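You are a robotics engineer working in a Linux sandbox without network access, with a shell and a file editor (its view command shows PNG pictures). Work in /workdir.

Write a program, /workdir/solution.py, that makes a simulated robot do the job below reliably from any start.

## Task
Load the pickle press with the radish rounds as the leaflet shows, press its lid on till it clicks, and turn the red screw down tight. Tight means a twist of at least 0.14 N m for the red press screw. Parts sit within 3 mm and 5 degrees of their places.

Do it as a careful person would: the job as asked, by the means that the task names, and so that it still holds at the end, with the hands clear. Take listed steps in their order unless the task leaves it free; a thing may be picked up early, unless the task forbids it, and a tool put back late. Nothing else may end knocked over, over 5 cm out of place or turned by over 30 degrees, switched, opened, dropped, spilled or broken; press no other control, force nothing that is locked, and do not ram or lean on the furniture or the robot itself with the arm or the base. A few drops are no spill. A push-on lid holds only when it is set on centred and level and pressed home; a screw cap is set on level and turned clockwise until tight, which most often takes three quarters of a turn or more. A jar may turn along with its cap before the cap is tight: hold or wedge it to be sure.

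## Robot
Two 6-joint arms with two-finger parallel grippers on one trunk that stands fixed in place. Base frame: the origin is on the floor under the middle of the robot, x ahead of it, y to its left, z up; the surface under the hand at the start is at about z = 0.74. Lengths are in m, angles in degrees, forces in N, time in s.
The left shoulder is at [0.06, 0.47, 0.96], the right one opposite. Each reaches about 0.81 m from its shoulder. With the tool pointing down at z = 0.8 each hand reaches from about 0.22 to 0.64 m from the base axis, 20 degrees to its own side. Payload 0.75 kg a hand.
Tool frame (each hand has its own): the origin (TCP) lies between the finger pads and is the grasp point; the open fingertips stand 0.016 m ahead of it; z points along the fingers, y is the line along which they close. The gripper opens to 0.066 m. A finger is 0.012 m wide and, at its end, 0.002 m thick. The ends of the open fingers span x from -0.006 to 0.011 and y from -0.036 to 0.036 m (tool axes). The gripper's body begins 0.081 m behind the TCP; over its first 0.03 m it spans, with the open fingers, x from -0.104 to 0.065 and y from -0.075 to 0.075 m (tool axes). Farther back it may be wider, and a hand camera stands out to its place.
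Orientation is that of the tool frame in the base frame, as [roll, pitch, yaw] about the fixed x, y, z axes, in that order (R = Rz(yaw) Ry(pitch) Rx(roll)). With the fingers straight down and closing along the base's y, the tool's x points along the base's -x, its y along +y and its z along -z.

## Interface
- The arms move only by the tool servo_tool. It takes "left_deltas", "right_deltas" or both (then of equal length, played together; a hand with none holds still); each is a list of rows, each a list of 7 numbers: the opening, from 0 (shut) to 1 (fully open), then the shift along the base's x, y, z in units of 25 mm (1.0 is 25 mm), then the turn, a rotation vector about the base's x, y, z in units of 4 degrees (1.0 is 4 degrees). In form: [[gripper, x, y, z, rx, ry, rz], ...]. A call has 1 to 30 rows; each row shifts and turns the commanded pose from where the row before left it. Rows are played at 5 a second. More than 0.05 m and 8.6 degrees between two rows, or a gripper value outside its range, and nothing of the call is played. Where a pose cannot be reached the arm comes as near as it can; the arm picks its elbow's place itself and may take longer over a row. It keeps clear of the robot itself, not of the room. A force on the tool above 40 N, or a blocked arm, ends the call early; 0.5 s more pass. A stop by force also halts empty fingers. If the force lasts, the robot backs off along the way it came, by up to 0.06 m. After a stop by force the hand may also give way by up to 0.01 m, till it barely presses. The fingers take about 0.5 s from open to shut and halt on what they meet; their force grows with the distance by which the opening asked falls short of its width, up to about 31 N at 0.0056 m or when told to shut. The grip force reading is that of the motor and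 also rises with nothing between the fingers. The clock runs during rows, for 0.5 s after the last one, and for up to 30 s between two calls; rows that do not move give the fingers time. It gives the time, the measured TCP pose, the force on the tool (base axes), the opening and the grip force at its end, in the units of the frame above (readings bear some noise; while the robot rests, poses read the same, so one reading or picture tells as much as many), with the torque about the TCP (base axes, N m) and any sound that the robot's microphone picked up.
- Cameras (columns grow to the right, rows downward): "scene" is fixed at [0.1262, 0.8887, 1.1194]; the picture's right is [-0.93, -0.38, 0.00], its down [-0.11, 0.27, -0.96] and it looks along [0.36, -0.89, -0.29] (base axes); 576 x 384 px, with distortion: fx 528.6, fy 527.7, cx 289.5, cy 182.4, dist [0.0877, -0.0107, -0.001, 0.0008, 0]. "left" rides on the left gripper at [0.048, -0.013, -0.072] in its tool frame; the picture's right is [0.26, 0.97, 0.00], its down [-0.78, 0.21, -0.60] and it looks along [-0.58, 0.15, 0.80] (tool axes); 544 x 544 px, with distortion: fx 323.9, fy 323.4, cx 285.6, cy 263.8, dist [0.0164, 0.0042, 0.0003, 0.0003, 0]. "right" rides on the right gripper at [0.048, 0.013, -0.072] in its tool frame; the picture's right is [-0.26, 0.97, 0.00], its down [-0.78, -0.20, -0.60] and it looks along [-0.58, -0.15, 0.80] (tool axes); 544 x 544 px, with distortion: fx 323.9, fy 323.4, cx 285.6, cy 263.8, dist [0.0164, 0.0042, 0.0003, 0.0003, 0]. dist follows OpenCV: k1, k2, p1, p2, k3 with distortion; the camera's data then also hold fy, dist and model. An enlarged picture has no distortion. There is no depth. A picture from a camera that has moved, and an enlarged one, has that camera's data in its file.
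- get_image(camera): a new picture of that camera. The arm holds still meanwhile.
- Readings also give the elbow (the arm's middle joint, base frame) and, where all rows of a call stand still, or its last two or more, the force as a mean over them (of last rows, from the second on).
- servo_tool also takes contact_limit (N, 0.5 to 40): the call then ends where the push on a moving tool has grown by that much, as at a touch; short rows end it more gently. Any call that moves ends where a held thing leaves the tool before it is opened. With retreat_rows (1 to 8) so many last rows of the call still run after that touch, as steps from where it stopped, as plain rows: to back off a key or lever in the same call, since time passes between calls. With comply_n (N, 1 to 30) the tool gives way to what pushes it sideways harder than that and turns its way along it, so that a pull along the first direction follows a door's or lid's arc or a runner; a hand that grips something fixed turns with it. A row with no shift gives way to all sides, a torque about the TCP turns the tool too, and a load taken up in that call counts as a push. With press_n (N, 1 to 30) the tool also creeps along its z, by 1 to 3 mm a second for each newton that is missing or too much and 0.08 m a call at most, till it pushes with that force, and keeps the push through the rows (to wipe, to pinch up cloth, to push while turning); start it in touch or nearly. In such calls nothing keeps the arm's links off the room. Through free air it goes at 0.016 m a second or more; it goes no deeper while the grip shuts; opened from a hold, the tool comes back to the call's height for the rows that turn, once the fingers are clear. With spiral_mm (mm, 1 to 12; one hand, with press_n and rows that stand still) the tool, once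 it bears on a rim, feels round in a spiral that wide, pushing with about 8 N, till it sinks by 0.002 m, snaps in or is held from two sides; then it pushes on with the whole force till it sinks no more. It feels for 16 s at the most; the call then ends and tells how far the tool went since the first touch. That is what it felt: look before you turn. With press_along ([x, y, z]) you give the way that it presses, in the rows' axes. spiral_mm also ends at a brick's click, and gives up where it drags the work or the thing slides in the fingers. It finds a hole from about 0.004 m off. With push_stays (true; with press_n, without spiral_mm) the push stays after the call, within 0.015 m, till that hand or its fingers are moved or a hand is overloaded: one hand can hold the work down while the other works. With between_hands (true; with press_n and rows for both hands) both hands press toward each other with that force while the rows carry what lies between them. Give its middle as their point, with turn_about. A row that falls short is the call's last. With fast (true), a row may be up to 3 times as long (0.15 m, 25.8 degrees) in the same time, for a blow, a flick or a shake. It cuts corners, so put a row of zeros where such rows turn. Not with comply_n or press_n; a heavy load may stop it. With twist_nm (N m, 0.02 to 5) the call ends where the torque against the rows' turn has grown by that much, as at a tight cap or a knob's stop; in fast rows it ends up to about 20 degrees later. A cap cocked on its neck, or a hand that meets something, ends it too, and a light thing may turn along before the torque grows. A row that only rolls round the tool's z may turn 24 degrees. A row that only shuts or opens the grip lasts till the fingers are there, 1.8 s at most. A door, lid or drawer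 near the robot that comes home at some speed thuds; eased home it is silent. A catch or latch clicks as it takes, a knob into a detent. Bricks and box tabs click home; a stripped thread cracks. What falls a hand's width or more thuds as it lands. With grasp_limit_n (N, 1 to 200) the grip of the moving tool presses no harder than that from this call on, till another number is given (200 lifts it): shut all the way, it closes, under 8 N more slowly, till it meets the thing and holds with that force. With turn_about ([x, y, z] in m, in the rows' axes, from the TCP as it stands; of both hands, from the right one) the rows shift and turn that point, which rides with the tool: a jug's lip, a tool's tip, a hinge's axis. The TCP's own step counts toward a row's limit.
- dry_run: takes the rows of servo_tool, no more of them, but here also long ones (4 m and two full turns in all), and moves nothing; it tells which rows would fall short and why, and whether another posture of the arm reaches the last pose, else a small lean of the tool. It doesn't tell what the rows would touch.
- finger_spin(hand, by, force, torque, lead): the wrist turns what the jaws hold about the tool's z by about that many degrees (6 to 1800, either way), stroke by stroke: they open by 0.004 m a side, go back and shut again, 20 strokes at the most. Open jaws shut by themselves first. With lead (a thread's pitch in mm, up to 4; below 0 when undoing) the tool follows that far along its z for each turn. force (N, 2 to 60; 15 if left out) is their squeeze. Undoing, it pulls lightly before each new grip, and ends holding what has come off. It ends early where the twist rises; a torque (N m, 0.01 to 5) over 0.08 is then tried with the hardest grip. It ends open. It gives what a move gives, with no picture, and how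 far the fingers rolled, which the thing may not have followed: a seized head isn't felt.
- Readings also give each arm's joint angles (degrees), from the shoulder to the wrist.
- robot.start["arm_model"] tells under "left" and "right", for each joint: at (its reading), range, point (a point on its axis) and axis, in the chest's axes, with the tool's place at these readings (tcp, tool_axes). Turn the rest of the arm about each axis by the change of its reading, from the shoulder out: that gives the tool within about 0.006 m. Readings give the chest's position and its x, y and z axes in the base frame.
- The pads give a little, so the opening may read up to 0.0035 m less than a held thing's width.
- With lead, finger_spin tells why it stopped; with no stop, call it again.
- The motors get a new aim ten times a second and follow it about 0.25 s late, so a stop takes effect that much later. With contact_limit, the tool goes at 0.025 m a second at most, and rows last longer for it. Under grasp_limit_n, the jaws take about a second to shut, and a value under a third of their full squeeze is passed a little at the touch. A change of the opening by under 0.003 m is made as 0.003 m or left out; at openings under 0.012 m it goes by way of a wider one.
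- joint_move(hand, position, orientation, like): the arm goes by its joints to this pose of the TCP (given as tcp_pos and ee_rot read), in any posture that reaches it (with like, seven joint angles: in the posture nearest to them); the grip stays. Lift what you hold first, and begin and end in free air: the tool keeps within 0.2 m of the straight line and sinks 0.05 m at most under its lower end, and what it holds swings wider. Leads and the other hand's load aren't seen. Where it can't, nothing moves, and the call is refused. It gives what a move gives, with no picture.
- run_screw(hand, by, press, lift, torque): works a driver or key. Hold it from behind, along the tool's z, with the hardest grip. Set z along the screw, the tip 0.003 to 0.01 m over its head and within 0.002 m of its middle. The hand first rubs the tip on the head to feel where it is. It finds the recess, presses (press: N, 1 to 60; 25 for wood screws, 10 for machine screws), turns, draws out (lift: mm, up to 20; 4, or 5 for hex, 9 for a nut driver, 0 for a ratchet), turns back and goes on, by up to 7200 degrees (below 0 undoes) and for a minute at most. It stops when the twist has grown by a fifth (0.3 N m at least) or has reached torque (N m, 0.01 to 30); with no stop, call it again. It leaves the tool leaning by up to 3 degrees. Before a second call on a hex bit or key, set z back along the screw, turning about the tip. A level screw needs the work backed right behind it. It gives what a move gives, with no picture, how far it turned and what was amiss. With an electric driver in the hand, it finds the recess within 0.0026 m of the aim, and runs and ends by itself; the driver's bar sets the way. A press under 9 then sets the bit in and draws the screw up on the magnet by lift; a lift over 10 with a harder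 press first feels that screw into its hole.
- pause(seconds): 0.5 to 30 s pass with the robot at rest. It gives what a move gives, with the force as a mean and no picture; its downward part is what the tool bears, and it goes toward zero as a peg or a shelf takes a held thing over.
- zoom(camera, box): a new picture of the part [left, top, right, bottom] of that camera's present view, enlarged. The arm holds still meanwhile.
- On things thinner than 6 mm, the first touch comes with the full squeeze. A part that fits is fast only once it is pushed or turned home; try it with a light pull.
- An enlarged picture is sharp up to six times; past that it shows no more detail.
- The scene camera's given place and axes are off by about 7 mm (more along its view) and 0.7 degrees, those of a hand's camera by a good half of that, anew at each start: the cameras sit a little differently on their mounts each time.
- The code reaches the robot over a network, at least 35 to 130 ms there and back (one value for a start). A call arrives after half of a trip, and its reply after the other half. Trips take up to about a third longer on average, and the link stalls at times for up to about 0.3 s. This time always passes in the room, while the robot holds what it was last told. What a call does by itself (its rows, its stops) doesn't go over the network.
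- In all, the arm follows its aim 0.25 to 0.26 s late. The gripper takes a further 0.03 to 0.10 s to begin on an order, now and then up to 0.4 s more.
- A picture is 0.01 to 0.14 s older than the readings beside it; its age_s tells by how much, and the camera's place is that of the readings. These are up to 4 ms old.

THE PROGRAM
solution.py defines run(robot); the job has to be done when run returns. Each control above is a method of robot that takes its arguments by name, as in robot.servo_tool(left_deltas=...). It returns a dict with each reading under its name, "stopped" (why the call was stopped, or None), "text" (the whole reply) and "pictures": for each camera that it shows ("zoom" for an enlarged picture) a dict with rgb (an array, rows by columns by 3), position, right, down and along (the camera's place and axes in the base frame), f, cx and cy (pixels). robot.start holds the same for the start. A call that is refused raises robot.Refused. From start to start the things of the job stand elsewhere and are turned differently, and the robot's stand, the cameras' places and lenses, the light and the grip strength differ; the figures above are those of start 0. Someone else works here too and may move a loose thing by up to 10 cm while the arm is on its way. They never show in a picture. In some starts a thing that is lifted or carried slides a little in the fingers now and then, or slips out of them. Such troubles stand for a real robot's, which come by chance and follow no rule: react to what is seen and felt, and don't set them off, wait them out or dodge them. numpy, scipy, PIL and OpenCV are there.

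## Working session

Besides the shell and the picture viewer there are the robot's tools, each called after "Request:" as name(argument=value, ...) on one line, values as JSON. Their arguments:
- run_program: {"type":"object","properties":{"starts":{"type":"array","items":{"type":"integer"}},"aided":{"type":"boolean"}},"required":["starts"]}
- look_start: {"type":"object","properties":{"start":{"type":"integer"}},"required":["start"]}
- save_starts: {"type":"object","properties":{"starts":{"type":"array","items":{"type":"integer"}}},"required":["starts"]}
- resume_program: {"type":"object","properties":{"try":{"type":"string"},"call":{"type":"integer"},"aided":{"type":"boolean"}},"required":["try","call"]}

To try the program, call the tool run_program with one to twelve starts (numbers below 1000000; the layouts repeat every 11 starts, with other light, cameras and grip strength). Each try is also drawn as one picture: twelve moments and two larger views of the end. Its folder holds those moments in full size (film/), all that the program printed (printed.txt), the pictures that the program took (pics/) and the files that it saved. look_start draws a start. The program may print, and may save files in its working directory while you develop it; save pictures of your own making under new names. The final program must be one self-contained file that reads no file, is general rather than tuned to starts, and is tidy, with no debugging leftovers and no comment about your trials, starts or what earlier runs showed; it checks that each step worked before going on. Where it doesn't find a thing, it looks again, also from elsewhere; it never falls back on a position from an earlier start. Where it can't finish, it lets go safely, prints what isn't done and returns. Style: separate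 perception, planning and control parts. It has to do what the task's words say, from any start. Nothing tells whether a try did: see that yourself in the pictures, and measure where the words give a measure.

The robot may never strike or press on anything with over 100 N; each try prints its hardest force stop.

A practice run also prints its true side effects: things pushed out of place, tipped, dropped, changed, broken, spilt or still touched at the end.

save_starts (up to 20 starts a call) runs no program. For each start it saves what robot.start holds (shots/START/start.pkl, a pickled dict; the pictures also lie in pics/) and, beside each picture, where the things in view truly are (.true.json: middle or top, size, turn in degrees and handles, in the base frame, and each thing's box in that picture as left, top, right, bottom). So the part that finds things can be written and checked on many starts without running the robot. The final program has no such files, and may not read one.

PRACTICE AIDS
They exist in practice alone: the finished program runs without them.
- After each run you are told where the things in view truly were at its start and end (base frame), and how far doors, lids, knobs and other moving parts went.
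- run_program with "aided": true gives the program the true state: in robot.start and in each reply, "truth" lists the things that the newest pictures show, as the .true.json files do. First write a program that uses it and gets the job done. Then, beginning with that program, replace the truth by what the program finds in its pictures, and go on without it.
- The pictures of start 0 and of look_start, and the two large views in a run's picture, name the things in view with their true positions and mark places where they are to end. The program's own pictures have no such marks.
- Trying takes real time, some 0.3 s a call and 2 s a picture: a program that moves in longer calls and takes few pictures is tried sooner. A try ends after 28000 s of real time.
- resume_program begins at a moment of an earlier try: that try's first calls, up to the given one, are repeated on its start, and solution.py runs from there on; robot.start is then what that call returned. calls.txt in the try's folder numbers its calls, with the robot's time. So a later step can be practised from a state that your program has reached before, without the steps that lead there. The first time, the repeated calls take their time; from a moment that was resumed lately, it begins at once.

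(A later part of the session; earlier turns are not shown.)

```bash
cd /workdir && ls && wc -l src/*.py
```

```text
cases
dev
pics
runs
shots
solution.py
src
start0
tmp
    33 src/0_head.py
   166 src/a_geometry.py
   184 src/b_models.py
   234 src/c_vision.py
    75 src/d_search.py
   128 src/e_world.py
   176 src/ee_eyes.py
   334 src/f_plan.py
   200 src/g_arm.py
   237 src/h_job.py
   350 src/i_steps.py
  2117 total
```

```bash
cd /workdir && cat src/0_head.py src/a_geometry.py src/b_models.py
```

```text
"""Load the pickle press, press its lid on and turn the red screw down tight.

The order is the leaflet's: drain rack, four radish rounds, pressure plate,
lid, screw. The file has four parts:

  models      the shapes of the parts, of the gripper and of the arms
  perception  shapes are fitted to the edges in the hand cameras' pictures; a
              Kalman filter turns the fits into the poses of the parts and
              into the errors of the arms' readings
  planning    grasps, viewpoints and paths that are in reach and in free air
  control     the arms' soft joints, and the steps of the job with their checks

Lengths are in metres and angles in radians; poses are 4 x 4 matrices.
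"""
import collections
import functools
import itertools

import cv2
import numpy as np
from scipy import ndimage
from scipy.spatial import cKDTree
from scipy.spatial.transform import Rotation


class Setback(Exception):
    """A step went wrong in a way that another try may mend."""


class Unfinished(Exception):
    """The job can't go on."""


# ----------------------------------------------------------------------------
# Models, part 1: rigid poses and shapes
# ----------------------------------------------------------------------------
MM = 1e-3
DEG = np.pi / 180
UP = np.array([0.0, 0.0, 1.0])


def unit(v):
    v = np.asarray(v, float)
    return v / np.maximum(np.linalg.norm(v, axis=-1, keepdims=True), 1e-12)


def rot(vector):
    """Rotation matrix of a rotation vector (radians)."""
    return cv2.Rodrigues(np.array(vector, float))[0]


def rotvec(matrix):
    return Rotation.from_matrix(matrix).as_rotvec()


def axis_turn(axis, angle):
    """Rotation about a coordinate axis; an array of angles gives a stack."""
    i, j = (axis + 1) % 3, (axis + 2) % 3
    R = np.zeros(np.shape(angle) + (3, 3))
    R[..., axis, axis] = 1
    R[..., i, i] = R[..., j, j] = np.cos(angle)
    R[..., j, i], R[..., i, j] = np.sin(angle), -np.sin(angle)
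    return R


rx, ry, rz = (functools.partial(axis_turn, axis) for axis in range(3))


def pose(position=(0, 0, 0), rotation=np.eye(3)):
    T = np.zeros(np.broadcast_shapes(np.shape(position)[:-1], rotation.shape[:-2]) + (4, 4))
    T[..., :3, :3], T[..., :3, 3], T[..., 3, 3] = rotation, position, 1
    return T


def inverse(T):
    return pose(-T[:3, :3].T @ T[:3, 3], T[:3, :3].T)


def carry(T, points):
    return np.asarray(points) @ T[:3, :3].T + T[:3, 3]


def nudged(T, step):
    """Pose shifted by step[:3] and turned about its own origin by step[3:]."""
    return pose(T[:3, 3] + step[:3], rot(step[3:6]) @ T[:3, :3])


def raised(T, height):
    return pose(T[..., :3, 3] + height * UP, T[..., :3, :3])


def frame_of(position, x, z):
    """Pose with that z axis, and its x axis as near to x as may be."""
    z = unit(z)
    y = unit(np.cross(z, x))
    return pose(position, np.c_[np.cross(y, z), y, z])


def offset(T, start):
    """The step for which nudged(start, step) is T."""
    return np.r_[T[:3, 3] - start[:3, 3], rotvec(T[:3, :3] @ start[:3, :3].T)]


def sigmas(shift, turn):
    """Six standard deviations from millimetres and degrees, each one number or three."""
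    return np.r_[np.broadcast_to(shift, 3) * MM, np.broadcast_to(turn, 3) * DEG]


def wrap(angle, period=2 * np.pi):
    return (angle + period / 2) % period - period / 2


def yaw_of(T):
    return np.arctan2(T[1, 0] - T[0, 1], T[0, 0] + T[1, 1])


def tilt_of(T):
    return np.arccos(np.clip(T[2, 2], -1, 1))


def circle(radius, count=36):
    a = np.arange(count) * 2 * np.pi / count
    return (radius * np.array([np.cos(a), np.sin(a)])).T


def rounded(half_x, half_y, radius):
    """Outline of a rectangle with round corners, anticlockwise."""
    arc = np.linspace(0, np.pi / 2, 5)
    return np.concatenate([
        np.c_[sx * (half_x - radius) + radius * np.cos(arc + k * np.pi / 2),
              sy * (half_y - radius) + radius * np.sin(arc + k * np.pi / 2)]
        for k, (sx, sy) in enumerate([(1, 1), (-1, 1), (-1, -1), (1, -1)])])


def oblong(half_x, half_y):
    return np.array([[1, 1], [-1, 1], [-1, -1], [1, -1]]) * [half_x, half_y]


def ring(outline, z):
    return np.c_[outline, np.full(len(outline), z)]


class Shape:
    """A part as the cameras see it: faces that hide, and points on its edges.

    It is built in millimetres. Each edge point has a tangent, the normals of
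    the two faces that meet there, a colour and a kind.
    """
    SOLID, PRINTED = range(2)

    def __init__(self):
        self.triangles = np.zeros((0, 3, 3))
        self.dots = np.zeros((0, 3))
        self._rows = []

    def _edge(self, a, b, first, second, colour, kind):
        count = int(np.ceil(np.linalg.norm(b - a) / 2.6))
        for s in (np.arange(count) + 0.5) / count:
            self._rows.append(((a + s * (b - a)) * MM, unit(b - a), first, second, colour, kind))

    def loft(self, rings, colour, closed=True, shows=True, faint=None):
        """A solid through equal-sized anticlockwise rings, from the bottom up.

        The ring with the number faint makes no edge in a picture.
        """
        rings = np.array(rings, float)
        after = np.roll(rings, -1, axis=1)
        sides = unit(np.cross(after[1:] - rings[:-1], rings[1:] - after[:-1]))
        normals = [np.tile(-UP, (rings.shape[1], 1)), *sides, np.tile(UP, (rings.shape[1], 1))]
        for level in range(len(rings) if shows else 0):
            for k in range(rings.shape[1]):
                if level != faint:
                    self._edge(rings[level, k], after[level, k], normals[level][k],
                               normals[level + 1][k], colour, self.SOLID)
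                if level < len(sides):
                    self._edge(rings[level, k], rings[level + 1, k], sides[level][k],
                               sides[level][k - 1], colour, self.SOLID)
        faces = [np.stack([rings[:-1], after[:-1], after[1:]], 2).reshape(-1, 3, 3),
                 np.stack([rings[:-1], after[1:], rings[1:]], 2).reshape(-1, 3, 3)]
        for end in (0, -1) if closed else ():
            middle = np.tile(rings[end].mean(0), (rings.shape[1], 1))
            faces.append(np.stack([rings[end], after[end], middle], 1))
        self.triangles = np.concatenate([self.triangles] + [f * MM for f in faces])
        return self

    def prism(self, outline, bottom, top, colour, **options):
        return self.loft([ring(outline, bottom), ring(outline, top)], colour, **options)

    def line(self, outline, z, colour):
        """A closed line on a level face, with that colour on its left."""
        points = ring(outline, z)
        for a, b in zip(points, np.roll(points, -1, axis=0)):
            self._edge(a, b, UP, UP, colour, self.PRINTED)
        return self

    def done(self):
        (self.points, self.tangents, self.first, self.second,
         self.colours, self.kinds) = map(np.array, zip(*self._rows))
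        return self
# ----------------------------------------------------------------------------
# Models, part 2: the parts, the gripper and the arms
# ----------------------------------------------------------------------------
TABLE = 0.74
# The front and the top of the ledge that the arms stand on, with the room that they keep from it.
LEDGE = np.array([0.172, 0.858])
HANDS = ("left", "right")
RADISHES = tuple(f"radish {k}" for k in range(1, 5))

# The press as the leaflet shows it: heights over the tub's foot, and the rounds' places.
RIM, INSIDE = 66 * MM, 54 * MM
LEVELS = {"rack": 3.8 * MM, "radish": 10.5 * MM, "plate": 32 * MM, "lid": 59.3 * MM,
          "screw": 106.5 * MM}
SCREW_HOME, PITCH = 95.8 * MM, 1.8 * MM
QUARTERS = oblong(28 * MM, 28 * MM)
KNOB = pose(7.6 * MM * UP)


def part_shapes():
    """The parts, each with its origin under its middle; the screw's is under its knob."""
    outer, inner = rounded(58.1, 58.1, 8.2), rounded(54.1, 54.1, 5.2)
    tub = (Shape().prism(outer, 2.7, 66, "clear", closed=False)
           .loft([ring(outer, 66), ring(inner, 66)], "clear", closed=False, shows=False)
           .line(inner, 66, "any").done())
    rack = (Shape().prism(rounded(53, 53, 2), 6.2, 7, "white")
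            .prism(oblong(48.9, 1.85), 7, 25, "white")
            .prism(oblong(1.85, 48.9), 7, 14.3, "white").done())
    rack.dots = np.array([[x, y, 7] for x, y in itertools.product(
        (-40, -25, -10, 10, 25, 40), repeat=2)]) * MM
    radish = (Shape().loft([ring(circle(r), z) for r, z in
                            ((19.2, 2), (19.65, 7), (19.65, 18), (19.35, 22))], "green",
                           faint=3)
              .line(circle(17.8), 22, "white").line(circle(14.4), 22, "pink").done())
    plate = (Shape().prism(rounded(52.7, 52.7, 2), 4.2, 5.7, "yellow")
             .prism(circle(13.85), 5.7, 22, "yellow").done())
    lid = (Shape().prism(oblong(58.05, 58.05), 9, 11.9, "teal")
           .prism(oblong(53.6, 53.6), 0, 9, "teal", shows=False)
           .prism(circle(18.95), 11.9, 34, "teal").line(circle(7.35), 34, "any").done())
    turn = np.arange(48) * 2 * np.pi / 48
    star = circle(20.7 + 3 * np.cos(6 * turn) + 0.14 * np.cos(12 * turn), 48)
    screw = (Shape().prism(star, 0, 15.25, "red")
             .loft([ring(circle(r, 24), z) for r, z in ((4.55, -40.5), (7, -36), (7, 0))], "white")
             .done())
    return {"tub": tub, "rack": rack, "plate": plate, "lid": lid, "screw": screw,
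            **{name: radish for name in RADISHES}}


SHAPES = part_shapes()


def kind_of(name):
    return name.split()[0]


def other(hand):
    return HANDS[hand == "left"]


def camera_of(hand):
    return f"{hand} camera"


class Gripper:
    """The gripper's solids in the tool frame, at a given opening."""
    OPEN = 66 * MM
    TIP = np.array([2.5, 0, 16]) * MM
    # The corners of three boxes: the rail, the small camera, and the motor with the big camera.
    BODY = np.array([[[-28, -77, -110], [28, 77, -79]], [[0, -27, -100], [65, 27, -74]],
                     [[-115, -28, -230], [30, 28, -100]]]) * MM

    def __init__(self, width):
        self.half = width / 2
        self.hull = np.concatenate(
            [list(itertools.product(*box.T)) for box in self.BODY]
            + [self.finger(side, h) * MM for side in (1, -1) for h in (0, 18, 36, 54, 74)])

    def finger(self, side, height):
        """A finger's cross-section so many millimetres above its tip, anticlockwise."""
        inner = self.half / MM + 0.09 * height
        outer = self.half / MM + min(1.5 + 0.435 * height, 25)
        corners = np.array([[7.5 + 0.2 * height, outer], [-2.5 - 0.37 * height, outer],
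                            [-2.5 - 0.34 * height, inner], [7.5 + 0.29 * height, inner]])
        return ring(corners if side > 0 else corners[::-1] * [1, -1], 16 - height)

    def fingers(self):
        """The fingers' ends, which the hand's own camera sees."""
        shape = Shape()
        for side in (1, -1):
            shape.loft([self.finger(side, 38), self.finger(side, 0)], "dark", faint=0)
        return shape.done()

    def screens(self, whole):
        """Triangles that hide what lies behind the fingers, or the whole hand."""
        shape = Shape()
        for side in (1, -1):
            rings = [self.finger(side, h) for h in (88, 54, 0)]
            rings[0][[0, 3], 0] += 6
            shape.loft(rings, "dark", shows=False)
        for low, high in self.BODY / MM if whole else ():
            shape.prism(oblong(*(high - low)[:2] / 2) + (high + low)[:2] / 2, low[2], high[2],
                        "dark", shows=False)
        return shape.triangles

    def distance(self, points):
        """About how far points in the tool frame lie outside the gripper."""
        x, y, z = np.ascontiguousarray(np.moveaxis(points, -1, 0), np.float32)
        height, side = np.minimum(16 * MM - z, 74 * MM), np.abs(y) - np.float32(self.half)
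        finger = [0.95 * np.maximum(x - 7.5 * MM - 0.27 * height, -2.5 * MM - 0.36 * height - x),
                  0.92 * np.maximum(side - np.minimum(1.5 * MM + 0.435 * height, 25 * MM),
                                    0.09 * height - side), -height]
        boxes = [[np.maximum(low - v, v - high) for v, low, high in zip((x, y, z), *box)]
                 for box in self.BODY.astype(np.float32)]
        return np.sqrt(np.min([sum(np.maximum(gap, 0) ** 2 for gap in gaps)
                               for gaps in [finger] + boxes], 0))


class Chain:
    """An arm's joints: waist, shoulder, elbow, forearm roll, wrist pitch, wrist roll."""
    UPPER = np.array([0.06, 0.0, 0.3])
    FOREARM = 0.3
    HAND = 0.2
    SHIFT = np.arctan2(UPPER[0], UPPER[2])
    LOWEST = np.array([-120, -95, SHIFT / DEG + 18, -120, 20, -165]) * DEG
    HIGHEST = np.array([120, 66, 160, 120, 118, 165]) * DEG

    def __init__(self, model, chest):
        self.shoulder = np.add(chest, model["point"][1])

    def forward(self, q):
        forearm = rz(q[0]) @ ry(q[1] + q[2])
        tool = forearm @ rz(q[3]) @ ry(q[4]) @ rz(q[5])
        return pose(self.shoulder + rz(q[0]) @ ry(q[1]) @ self.UPPER
                    + self.FOREARM * forearm[:, 2] + self.HAND * tool[:, 2], tool)

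    def solve(self, T):
        """The angles that reach a pose (or a stack of poses), or stretch toward it."""
        x, y, z = np.moveaxis(T[..., :3, 3] - self.HAND * T[..., :3, 2] - self.shoulder, -1, 0)
        upper = np.hypot(self.UPPER[0], self.UPPER[2])
        bend = np.arccos(np.clip((x * x + y * y + z * z - upper ** 2 - self.FOREARM ** 2)
                                 / (2 * upper * self.FOREARM), -1, np.cos(10 * DEG)))
        slant = np.arctan2(np.hypot(x, y), z) - np.arctan2(self.FOREARM * np.sin(bend),
                                                           upper + self.FOREARM * np.cos(bend))
        waist = np.arctan2(y, x)
        W = ry(-slant - bend) @ rz(-waist) @ T[..., :3, :3]
        return np.stack([waist, slant - self.SHIFT, bend + self.SHIFT,
                         np.arctan2(W[..., 1, 2], W[..., 0, 2]),
                         np.arccos(np.clip(W[..., 2, 2], -1, 1)),
                         np.arctan2(W[..., 2, 1], -W[..., 2, 0])], -1)

    def slopes(self, q):
        """The tool's step for a step of each joint."""
        here = self.forward(q)
        return np.stack([offset(self.forward(q + step), here) / 1e-6
                         for step in 1e-6 * np.eye(6)], 1)

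    def forearm(self, q):
        """Points from the elbow to the wrist."""
        return self.shoulder + (ry(q[1]) @ self.UPPER + np.linspace(0, self.FOREARM, 5)[:, None]
                                * ry(q[1] + q[2])[:, 2]) @ rz(q[0]).T

    def torques(self, q):
        """What the weight of the links puts on the joints, per unit of a link's weight."""
        def energy(angles):
            elbow, middle = self.forearm(angles)[[0, 2], 2]
            return elbow / 2 + middle + carry(self.forward(angles), [-0.01, 0, -0.12])[2]

        return (energy(q) - np.array([energy(q + step) for step in 1e-6 * np.eye(6)])) / 1e-6

    def allows(self, q):
        return ((q > self.LOWEST) & (q < self.HIGHEST)).all(-1)

    def bearing(self, point):
        """The direction in which the arm reaches out to that point."""
        return np.arctan2(*(point - self.shoulder)[1::-1])


def stated_pose(reply, hand):
    turned = Rotation.from_euler("xyz", reply[f"{hand}_ee_rot"], degrees=True)
    return pose(reply[f"{hand}_tcp_pos"], turned.as_matrix())


def tool_pose(position, bearing, tilt=0.0, roll=0.0):
    """Fingers down, then tilted outward along the bearing; the camera rides on the near side."""
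    return pose(position, rz(bearing) @ ry(np.pi - tilt) @ rz(roll))
```

```bash
cd /workdir && cat src/c_vision.py src/d_search.py src/e_world.py
```

```text
# ----------------------------------------------------------------------------
# Perception, part 1: fitting a shape to a picture
# ----------------------------------------------------------------------------
# For each colour, the mix of red, green and blue that rises on entering it.
CONTRAST = {"teal": (-1.0, 0.5, 0.5), "yellow": (-0.5, 1.4, -0.9), "white": (-0.2, 0.1, 0.8),
            "clear": (-1.3, 0.0, 1.3), "green": (-0.9, 1.6, -0.7), "pink": (0.5, -1.0, 0.3),
            "red": (0.9, -1.1, 0.0), "dark": (-0.4, -0.4, -0.3), "any": (0.6, 0.6, 0.6)}


class Picture:
    """A picture and its lens. Points are given in the camera's own frame."""

    def __init__(self, data):
        self.rgb = np.asarray(data["rgb"])
        self.smooth = cv2.GaussianBlur(self.rgb.astype(np.float32), (0, 0), 0.9)
        self.size = np.array(self.rgb.shape[1::-1])
        self.focal = np.array([data["f"], data.get("fy", data["f"])], float)
        self.centre = np.array([data["cx"], data["cy"]], float) - 0.5
        self.dist = np.array(data.get("dist", np.zeros(5)), float)
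        axes = np.array([data["right"], data["down"], data["along"]], float).T
        self.stated = pose(data["position"], Rotation.from_matrix(axes).as_matrix())
        self.open = np.pad(np.ones(self.size[::-1] - 12, np.uint8), 6)

    def cover(self, triangles):
        """Mark the pixels behind these triangles, and a rim round them, as not open."""
        for corners in self.project(triangles[(triangles[..., 2] > 0.004).all(1)]):
            corners = np.rint(corners).astype(np.int32)
            cv2.fillConvexPoly(self.open, corners, 0)
            cv2.polylines(self.open, [corners], True, 0, 14)

    def project(self, points):
        flat = np.clip(points[..., :2] / np.maximum(points[..., 2:], 1e-3), -2, 2)
        x, y = flat[..., 0], flat[..., 1]
        k1, k2, p1, p2, k3 = self.dist
        r2 = x * x + y * y
        gain = 1 + r2 * (k1 + r2 * (k2 + r2 * k3))
        bent = np.stack([x * gain + 2 * p1 * x * y + p2 * (r2 + 2 * x * x),
                         y * gain + 2 * p2 * x * y + p1 * (r2 + 2 * y * y)], -1)
        return bent * self.focal + self.centre

    def rays(self, pixels):
        matrix = np.eye(3)
        matrix[[0, 1], [0, 1]], matrix[:2, 2] = self.focal, self.centre
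        flat = cv2.undistortPoints(np.array(pixels, float).reshape(-1, 1, 2), matrix, self.dist)
        return np.c_[flat[:, 0], np.ones(len(flat))]

    def shows(self, points, margin=4):
        pixels = self.project(points)
        return ((points[..., 2] > 0.02) & (pixels > margin).all(-1)
                & (pixels < self.size - 1 - margin).all(-1))

    def colour_at(self, pixels):
        grid = pixels.astype(np.float32).reshape(len(pixels), -1, 2)
        values = cv2.remap(self.smooth, grid, None, cv2.INTER_LINEAR,
                           borderMode=cv2.BORDER_REPLICATE)
        return values.reshape(*pixels.shape[:-1], 3)


def behind(points, triangles, slack=0.4 * MM):
    """Which of the points lie behind a triangle, seen from the origin."""
    if not len(triangles) or not len(points):
        return np.zeros(len(points), bool)
    a, b, c = triangles.transpose(1, 0, 2)
    planes = np.stack([np.cross(b, c), np.cross(c, a), np.cross(a, b)])
    volume = np.einsum("ij,ij->i", a, planes[0])
    solid = np.abs(volume) > 1e-14
    planes = (planes[:, solid] / volume[solid, None]).astype(np.float32)
    nearer = points * (1 - slack / np.linalg.norm(points, axis=1, keepdims=True))
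    weights = planes @ nearer.T.astype(np.float32)
    return ((weights.min(0) >= 0) & (weights.sum(0) > 1)).any(0)


class Outline:
    """The edge points of a shape that a picture should show, if it lies at T."""

    def __init__(self, picture, shape, T, screens):
        self.picture, self.shape, self.T = picture, shape, T
        points = carry(T, shape.points)
        eye = unit(inverse(T)[:3, 3] - shape.points)
        facing = np.c_[(shape.first * eye).sum(1), (shape.second * eye).sum(1)]
        contour = facing.prod(1) < 0
        printed = (shape.kinds == Shape.PRINTED) & (facing[:, 0] > 0.2)
        crease = (facing.min(1) > 0.1) & ((shape.first * shape.second).sum(1) < 0.6)
        index = np.flatnonzero((contour | printed | crease) & picture.shows(points))
        cells = np.round(picture.project(points[index]) / 5).astype(int) @ [1, 1000]
        index = index[np.unique(cells * 2 + contour[index], return_index=True)[1]]

        own = carry(T, shape.triangles)
        index = index[~behind(points[index], own)]
        outward = (shape.first + shape.second)[index]
        outward[printed[index]] = np.cross(shape.tangents[index], UP)[printed[index]]
        across = unit(np.cross(points[index], shape.tangents[index] @ T[:3, :3].T))
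        across *= np.sign((across * (outward @ T[:3, :3].T)).sum(1))[:, None]
        pixel = points[index, 2:] / picture.focal[0]
        keep = ~(behind(points[index] + 3 * pixel * across, screens)
                 | behind(points[index] - 3 * pixel * across, screens))
        index, across, pixel = index[keep], across[keep], pixel[keep]

        self.index, self.points = index, points[index]
        on_itself = behind(3 * (self.points + 1.5 * pixel * across), own)
        self.signed = ((contour[index] & ~on_itself) | printed[index]) & (
            shape.colours[index] != "any")
        self.pixels = picture.project(self.points)
        along = unit(picture.project(self.points + MM * shape.tangents[index] @ T[:3, :3].T)
                     - self.pixels)
        self.normals = along[:, ::-1] * [1, -1]
        self.normals *= np.sign(((picture.project(self.points + pixel * across) - self.pixels)
                                 * self.normals).sum(1))[:, None]
        self.slopes = np.einsum("ni,nij->nj", self.normals, self._slopes(self.points))

        dots = carry(T, shape.dots)
        index = np.flatnonzero(picture.shows(dots, 10))
        for corner in oblong(2.2 * MM, 2.2 * MM):
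            index = index[~behind(carry(T, shape.dots[index] + [*corner, 0]),
                                  np.concatenate([own, screens]))]
        self.dot_index, self.dots = index, dots[index]

    def _slopes(self, points):
        """Pixel motion of the points for a step of the shape's pose."""
        arms = points - self.T[:3, 3]
        motions = [np.tile(axis, (len(points), 1)) for axis in np.eye(3)]
        motions += [np.cross(axis, arms) for axis in np.eye(3)]
        here = self.picture.project(points)
        return np.stack([(self.picture.project(points + 1e-5 * m) - here) / 1e-5
                         for m in motions], -1)

    def edges(self, reach):
        """Strength and exact offset of the picture's edges along each normal."""
        steps = np.arange(-reach - 2, reach + 3)
        line = self.pixels[:, None] + steps[:, None] * self.normals[:, None]
        along = self.normals[:, None, ::-1] * [1, -1]
        profile = sum(self.picture.colour_at(line + k * along) for k in (-1.5, 0, 1.5)) / 3
        change = (profile[:, :-2] - profile[:, 2:]) / 2
        mix = np.array([CONTRAST[c] for c in self.shape.colours[self.index]])
        rise = np.where(self.signed[:, None], np.einsum("nsc,nc->ns", change, mix),
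                        np.linalg.norm(change, axis=2))
        left, middle, right = rise[:, :-2], rise[:, 1:-1], rise[:, 2:]
        peak = (middle >= left) & (middle > right) & (middle > 2.0)
        exact = steps[2:-2] + 0.5 * (right - left) / np.maximum(2 * middle - left - right, 1e-6)
        half = np.where(self.signed, 8.0, 5.0)[:, None]
        return peak * middle ** 2 / (middle ** 2 + half ** 2), np.where(peak, exact, 1e3)

    def dot_offsets(self):
        """Offsets to the dark dots nearest their places, with slopes, as rows."""
        if not len(self.dots):
            return np.zeros(0), np.zeros((0, 6)), self.dot_index
        grid = np.stack(np.meshgrid(*[np.linspace(-7, 7, 43) * MM] * 2), -1).reshape(-1, 2)
        spots = self.dots[:, None] + grid @ self.T[:3, :2].T
        pixels = self.picture.project(spots)
        shade = self.picture.colour_at(pixels).sum(-1).reshape(-1, 43, 43)
        dip = (ndimage.gaussian_filter(shade, (0, 6, 6), mode="nearest")
               - ndimage.gaussian_filter(shade, (0, 3, 3), mode="nearest")).reshape(len(shade), -1)
        best = np.where(np.abs(grid).max(1) < 4.5 * MM, dip, -1).argmax(1)
        spread = np.linalg.norm(grid - grid[best, None], axis=2)
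        shade = shade.reshape(dip.shape)
        rim = np.where((spread > 2.2 * MM) & (spread < 2.8 * MM), shade, np.inf).min(1)
        depth = np.clip(rim[:, None] - shade, 0, None) * (spread < 2.2 * MM)
        good = (depth.max(1) > 12) & (np.abs(grid[best]).max(1) < 4.2 * MM)
        found = (pixels * depth[..., None]).sum(1)[good] / depth.sum(1)[good, None]
        return ((found - self.picture.project(self.dots[good])).ravel(),
                self._slopes(self.dots[good]).reshape(-1, 6), self.dot_index[good])


def search(outline, covariance, rng):
    """The step, among those that the covariance allows, that meets most edges."""
    spread = np.sqrt(np.einsum("ni,ij,nj->n", outline.slopes, covariance, outline.slopes))
    reach = int(np.clip(3 * np.percentile(spread, 90), 5, 90))
    strength = outline.edges(reach)[0] * np.where(outline.signed, 1, 0.3)[:, None]
    root = np.linalg.cholesky(covariance)
    slopes = outline.slopes @ root
    draws = 1.3 * rng.standard_normal((2500, 6))
    draws[0] = 0
    width = max(reach / 14, 1.2)
    for _ in range(5):
        span = np.arange(-int(3 * width), int(3 * width) + 1)
        gain = np.exp(ndimage.grey_dilation(np.log(strength + 1e-4), mode="nearest",
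                                            structure=-(span[None] / width) ** 2 / 2))
        gain[:, [0, -1]] = 0
        where = np.clip(np.rint(draws @ slopes.T).astype(int) + reach, 0, 2 * reach)
        score = gain[np.arange(len(gain)), where].mean(1) - 0.004 * (draws ** 2).sum(1)
        elite = draws[np.argsort(-score)[:25]]
        scatter = np.linalg.inv(4 * np.eye(6) + slopes.T @ slopes / len(slopes) / width ** 2)
        draws = np.concatenate([elite, np.repeat(elite, 25, 0) + rng.standard_normal((625, 6))
                                @ np.linalg.cholesky(scatter).T * 0.6])
        width = max(0.65 * width, 1.0)
    return root @ elite[0]


class Fit:
    """A shape's pose in a camera's frame, as fitted to the picture's edges.

    information and pull are the normal equations of the picture alone at T;
    share is the part of the expected outline that was really found.
    """

    def __init__(self, picture, shape, guess, covariance, screens):
        self.T, self.share, self.count, self.score = guess, 0.0, 0, -np.inf
        outline = Outline(picture, shape, guess, screens)
        self.expected = int(outline.signed.sum()) + 2 * len(outline.dots)
        if self.expected < 8 or len(outline.index) < 4:
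            return
        covariance = covariance + np.diag([1e-8] * 3 + [1e-6] * 3)
        self.T = nudged(guess, search(outline, covariance, np.random.default_rng(0)))
        prior = np.linalg.inv(covariance)
        for widths in ((3.0, 2.2, 1.6), (1.6, 1.2, 1.0), (1.0, 0.9, 0.8)):
            outline = Outline(picture, shape, self.T, screens)
            if len(outline.index) < 4:
                return
            strength, offsets = outline.edges(7)
            dots, dot_slopes, self.dot_index = outline.dot_offsets()
            slopes = np.concatenate([outline.slopes, dot_slopes])
            trust = np.r_[np.where(outline.signed, 1.0, 0.25), np.full(len(dots), 4.0)]
            rows, step = np.arange(len(offsets)), np.zeros(6)
            for width in widths:
                moved = slopes @ step
                match = strength * np.exp(-((offsets - moved[rows, None]) / width) ** 2 / 2)
                best = match.argmax(1)
                measured = np.r_[offsets[rows, best], dots]
                match = np.r_[match[rows, best],
                              1 / (1 + ((dots - moved[len(rows):]) / (2 * width)) ** 4)]
                weighted = slopes.T * (trust * match / 0.6 ** 2)
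                information, pull = weighted @ slopes, weighted @ measured
                step = np.linalg.solve(information + prior, pull - prior @ offset(self.T, guess))
            self.T = nudged(self.T, step)
        self.information, self.pull = information, pull - information @ step
        self.outline, self.match, self.measured = outline, match, measured
        sure = np.r_[outline.signed, np.ones(len(dots), bool)]
        self.expected = int(outline.signed.sum()) + 2 * len(outline.dots)
        self.count = int((match[sure] > 0.25).sum())
        self.share = self.count / max(self.expected, 1)
        if len(outline.dots) >= 5:
            self.share = (match[len(rows):] > 0.25).sum() / (2 * len(outline.dots))
        self.score = (match > 0.25).sum() - 0.6 * len(match)
        self.surprise = offset(self.T, guess) @ prior @ offset(self.T, guess)
# ----------------------------------------------------------------------------
# Perception, part 2: where in a picture a part may be
# ----------------------------------------------------------------------------
CELL = 2 * MM
CELLS = np.stack(np.meshgrid(np.arange(0.12, 0.76, CELL), np.arange(-0.46, 0.46, CELL)), -1)

# The outlines by which a part is spotted: colour, height and polygon, in millimetres.
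MARKS = {"lid": [("teal", 12, oblong(58, 58))],
         "plate": [("yellow", 5, oblong(52.7, 52.7))],
         "rack": [("white", 7, oblong(53, 53))],
         "tub": [("clear", 66, rounded(58, 58, 8)), ("clear", 3, rounded(58, 58, 8))],
         "radish": [("pink", 25, circle(14.4)), ("green", 23, circle(19.6))],
         "screw": [("red", 22, circle(19))]}
# Other things resemble the parts in outline: so much of this mix must be in a part's colour.
PURITY = {"lid": ("teal", (-1.0, 0.5, 0.5), 0.09), "plate": ("yellow", (1.0, 0.0, -1.0), 0.04),
          "screw": ("red", (0.9, -1.1, 0.0), 0.2)}


def top_view(picture, camera, height):
    """The picture as it falls on a level plane over the table, and the cells that it shows."""
    points = carry(inverse(camera), np.dstack([CELLS, np.full(CELLS.shape[:2], TABLE + height)]))
    pixels = picture.project(points).astype(np.float32)
    shown = cv2.remap(picture.open, pixels, None, cv2.INTER_NEAREST) > 0
    return picture.colour_at(pixels), shown & (points[..., 2] > 0.02)


def stencil(outline, yaw):
    """Two kernels that hold the inward normals along a turned outline."""
    half = int(np.linalg.norm(outline, axis=1).max() * MM / CELL) + 4
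    area = np.zeros((2 * half + 1,) * 2, np.uint8)
    corners = (outline * MM / CELL) @ rz(yaw)[:2, :2].T + half
    cv2.fillPoly(area, [np.rint(corners * 16).astype(np.int32)], 255, cv2.LINE_AA, 4)
    normals = np.array(np.gradient(area.astype(np.float32)))
    return normals / np.linalg.norm(normals, axis=0).sum()


def spots(picture, camera, kind, level):
    """The likeliest places and turns of such a part at that level, the best first."""
    yaws = [0.0] if kind in ("radish", "screw") else np.arange(-45, 45, 6) * DEG
    scores = np.zeros((len(yaws), *CELLS.shape[:2]), np.float32)
    for colour, height, outline in MARKS[kind]:
        view, shown = top_view(picture, camera, level + height * MM)
        tint = cv2.GaussianBlur(view @ np.float32(CONTRAST[colour]), (0, 0),
                                3.0 if kind == "screw" else 1.3)
        slope = np.array(np.gradient(tint))
        slope *= shown / np.hypot(np.linalg.norm(slope, axis=0), 8.0 if kind == "screw" else 4.0)
        for score, yaw in zip(scores, yaws):
            for field, kernel in zip(slope, stencil(outline, yaw)):
                score += cv2.filter2D(field, -1, kernel, borderType=cv2.BORDER_CONSTANT)
    best = scores.max(0) / len(MARKS[kind])
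    rows, columns = np.nonzero((best == ndimage.maximum_filter(best, 15)) & (best > 0.22))
    order = np.argsort(-best[rows, columns])[:6]
    return [(CELLS[r, c], yaws[scores[:, r, c].argmax()], best[r, c])
            for r, c in zip(rows[order], columns[order])]


def resting_poses(kind, place, yaw, level=0.0):
    """The ways in which a part may lie there, each with its standard deviations."""
    def at(height, rotation):
        return pose([*place, TABLE + level + height * MM], rotation)

    if kind == "screw":
        level_and_tipped = [rz(turn * DEG) @ rx(slant * DEG)
                            for slant in (90, 69) for turn in range(0, 360, 30)]
        knobs = [at(22, R) for R in level_and_tipped] + [
            at(7.6, rz(turn * DEG) @ rx(np.pi)) for turn in (0, 20, 40)]
        return [(T @ inverse(KNOB), sigmas((6, 6, 4), (4, 4, 12))) for T in knobs]
    if kind == "radish":
        tilts = [np.eye(3)] + [rot([*axis, 0]) for axis in circle(20 * DEG, 6)]
        return [(at(25, tilt) @ pose([0, 0, -22 * MM]), sigmas((4, 4, 4), (6, 6, 0.1)))
                for tilt in tilts]
    sigma = sigmas(7, 6) if level else sigmas((4, 4, 0.15), (0.08, 0.08, 4))
    tilts = [(0, 0), *circle(20 * DEG, 8), *circle(40 * DEG, 4)] if level else [(0, 0)]
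    return [(at(0, rz(yaw + turn) @ rot([*tilt, 0])), sigma) for tilt in tilts
            for turn in ((0, np.pi / 2) if kind == "rack" else (0,))]
# ----------------------------------------------------------------------------
# Perception, part 3: the estimate of where everything is
# ----------------------------------------------------------------------------
class World:
    """A Kalman filter over the parts' poses, the cameras' mounts and the joints' errors.

    Each frame is kept relative to its parent: the room (None), a hand or the
    tub. A hand's frame follows from its joints' readings, their lasting offsets
    and their play, which is new after each move.
    """
    PLAY = np.array([0.07, 0.08, 0.10, 0.12, 0.12, 0.20]) * DEG

    def __init__(self, chains):
        self.chains = chains
        self.value, self.slot, self.parent, self.angles, self.width = {}, {}, {}, {}, {}
        self.covariance = np.zeros((0, 0))
        for hand in HANDS:
            self.angles[hand] = np.zeros(6)
            self.set((hand, "offset"), np.zeros(6), np.full(6, 2.2 * DEG))
            self.set((hand, "play"), np.zeros(6), self.PLAY)

    def set(self, key, value, sigma, parent=None):
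        """Start a frame afresh, unrelated to all else."""
        if key not in self.slot:
            self.slot[key] = len(self.covariance) + np.arange(6)
            self.covariance = np.pad(self.covariance, (0, 6))
        slot = self.slot[key]
        self.covariance[slot], self.covariance[:, slot] = 0, 0
        self.covariance[slot, slot] = np.square(sigma)
        self.value[key], self.parent[key] = value, parent

    def forget(self, name):
        for child in [key for key, parent in self.parent.items() if parent == name]:
            self.forget(child)
        del self.value[name], self.parent[name]

    def parts(self):
        return [name for name in SHAPES if name in self.value]

    def lidded(self):
        return self.parent.get("lid") == "tub"

    def uncovered(self):
        """The parts that are worth looking at: not the tub and its load once the lid is on."""
        return [name for name in self.parts() if name in ("lid", "screw") or not self.lidded()]

    def held(self, hand):
        return next((name for name in self.parts() if self.parent[name] == hand), None)

    def error(self, hand):
        """What must be added to a hand's joint readings."""
        return self.value[hand, "offset"] + self.value[hand, "play"]

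    def frame(self, name, seen_from=None):
        if seen_from is not None:
            return inverse(self.frame(seen_from)) @ self.frame(name)
        if name in HANDS:
            return self.chains[name].forward(self.angles[name] + self.error(name))
        parent = self.parent[name]
        return self.value[name] if parent is None else self.frame(parent) @ self.value[name]

    def _keys(self, name):
        if name is None:
            return []
        if name in HANDS:
            return [(name, "offset"), (name, "play")]
        return [name] + self._keys(self.parent[name])

    def _stepped(self, key, step):
        value = self.value[key]
        return value + step if value.ndim == 1 else nudged(value, step)

    def _slopes(self, name, seen_from):
        """How the relative pose changes with the state."""
        here = self.frame(name, seen_from)
        slopes = np.zeros((6, len(self.covariance)))
        for key in set(self._keys(name)) ^ set(self._keys(seen_from)):
            value = self.value[key]
            for column, step in zip(self.slot[key], 1e-6 * np.eye(6)):
                self.value[key] = self._stepped(key, step)
                slopes[:, column] = offset(self.frame(name, seen_from), here) / 1e-6
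                self.value[key] = value
        return slopes

    def spread(self, name, seen_from=None):
        """Covariance of the relative pose."""
        slopes = self._slopes(name, seen_from)
        return slopes @ self.covariance @ slopes.T

    def moved(self, hand, angles):
        """Take new joint readings: the farther a joint went, the less its old play counts."""
        kept = np.exp(-np.maximum(np.abs(angles - self.angles[hand]) - 0.03 * DEG, 0) / (3 * DEG))
        slot = self.slot[hand, "play"]
        self.covariance[slot] *= kept[:, None]
        self.covariance[:, slot] *= kept
        self.covariance[slot, slot] += (1 - kept ** 2) * self.PLAY ** 2
        self.value[hand, "play"] = kept * self.value[hand, "play"]
        self.angles[hand] = angles

    def loosen(self, name, sigma, axes=np.eye(3)):
        """The part may have shifted on its parent by so much along the given axes."""
        root = np.kron(np.eye(2), axes) * sigma
        self.covariance[np.ix_(self.slot[name], self.slot[name])] += root @ root.T

    def attach(self, name, parent):
        """From now on the part moves with that parent."""
        slot, slopes = self.slot[name], self._slopes(name, parent)
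        self.value[name], self.parent[name] = self.frame(name, parent), parent
        self.covariance[slot] = slopes @ self.covariance
        self.covariance[:, slot] = self.covariance @ slopes.T

    def measure(self, name, seen_from, T, information, pull=np.zeros(6)):
        """Take in normal equations for the relative pose, set up at T."""
        start, step = dict(self.value), np.zeros(len(self.covariance))
        for _ in range(2):
            slopes = self._slopes(name, seen_from)
            miss = offset(self.frame(name, seen_from), T) - slopes @ step
            cross = self.covariance @ slopes.T
            gain = cross @ np.linalg.inv(np.eye(6) + information @ slopes @ cross)
            step = gain @ (pull - information @ miss)
            self.value = dict(start)
            self.value = {key: self._stepped(key, step[self.slot[key]]) for key in start}
        self.covariance -= gain @ information @ cross.T
        self.covariance = (self.covariance + self.covariance.T) / 2

    def impose(self, name, seen_from, T, sigma):
        """Take in that the relative pose is T, as far as sigma is finite."""
        self.measure(name, seen_from, T, np.diag(1 / np.square(sigma)))
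```

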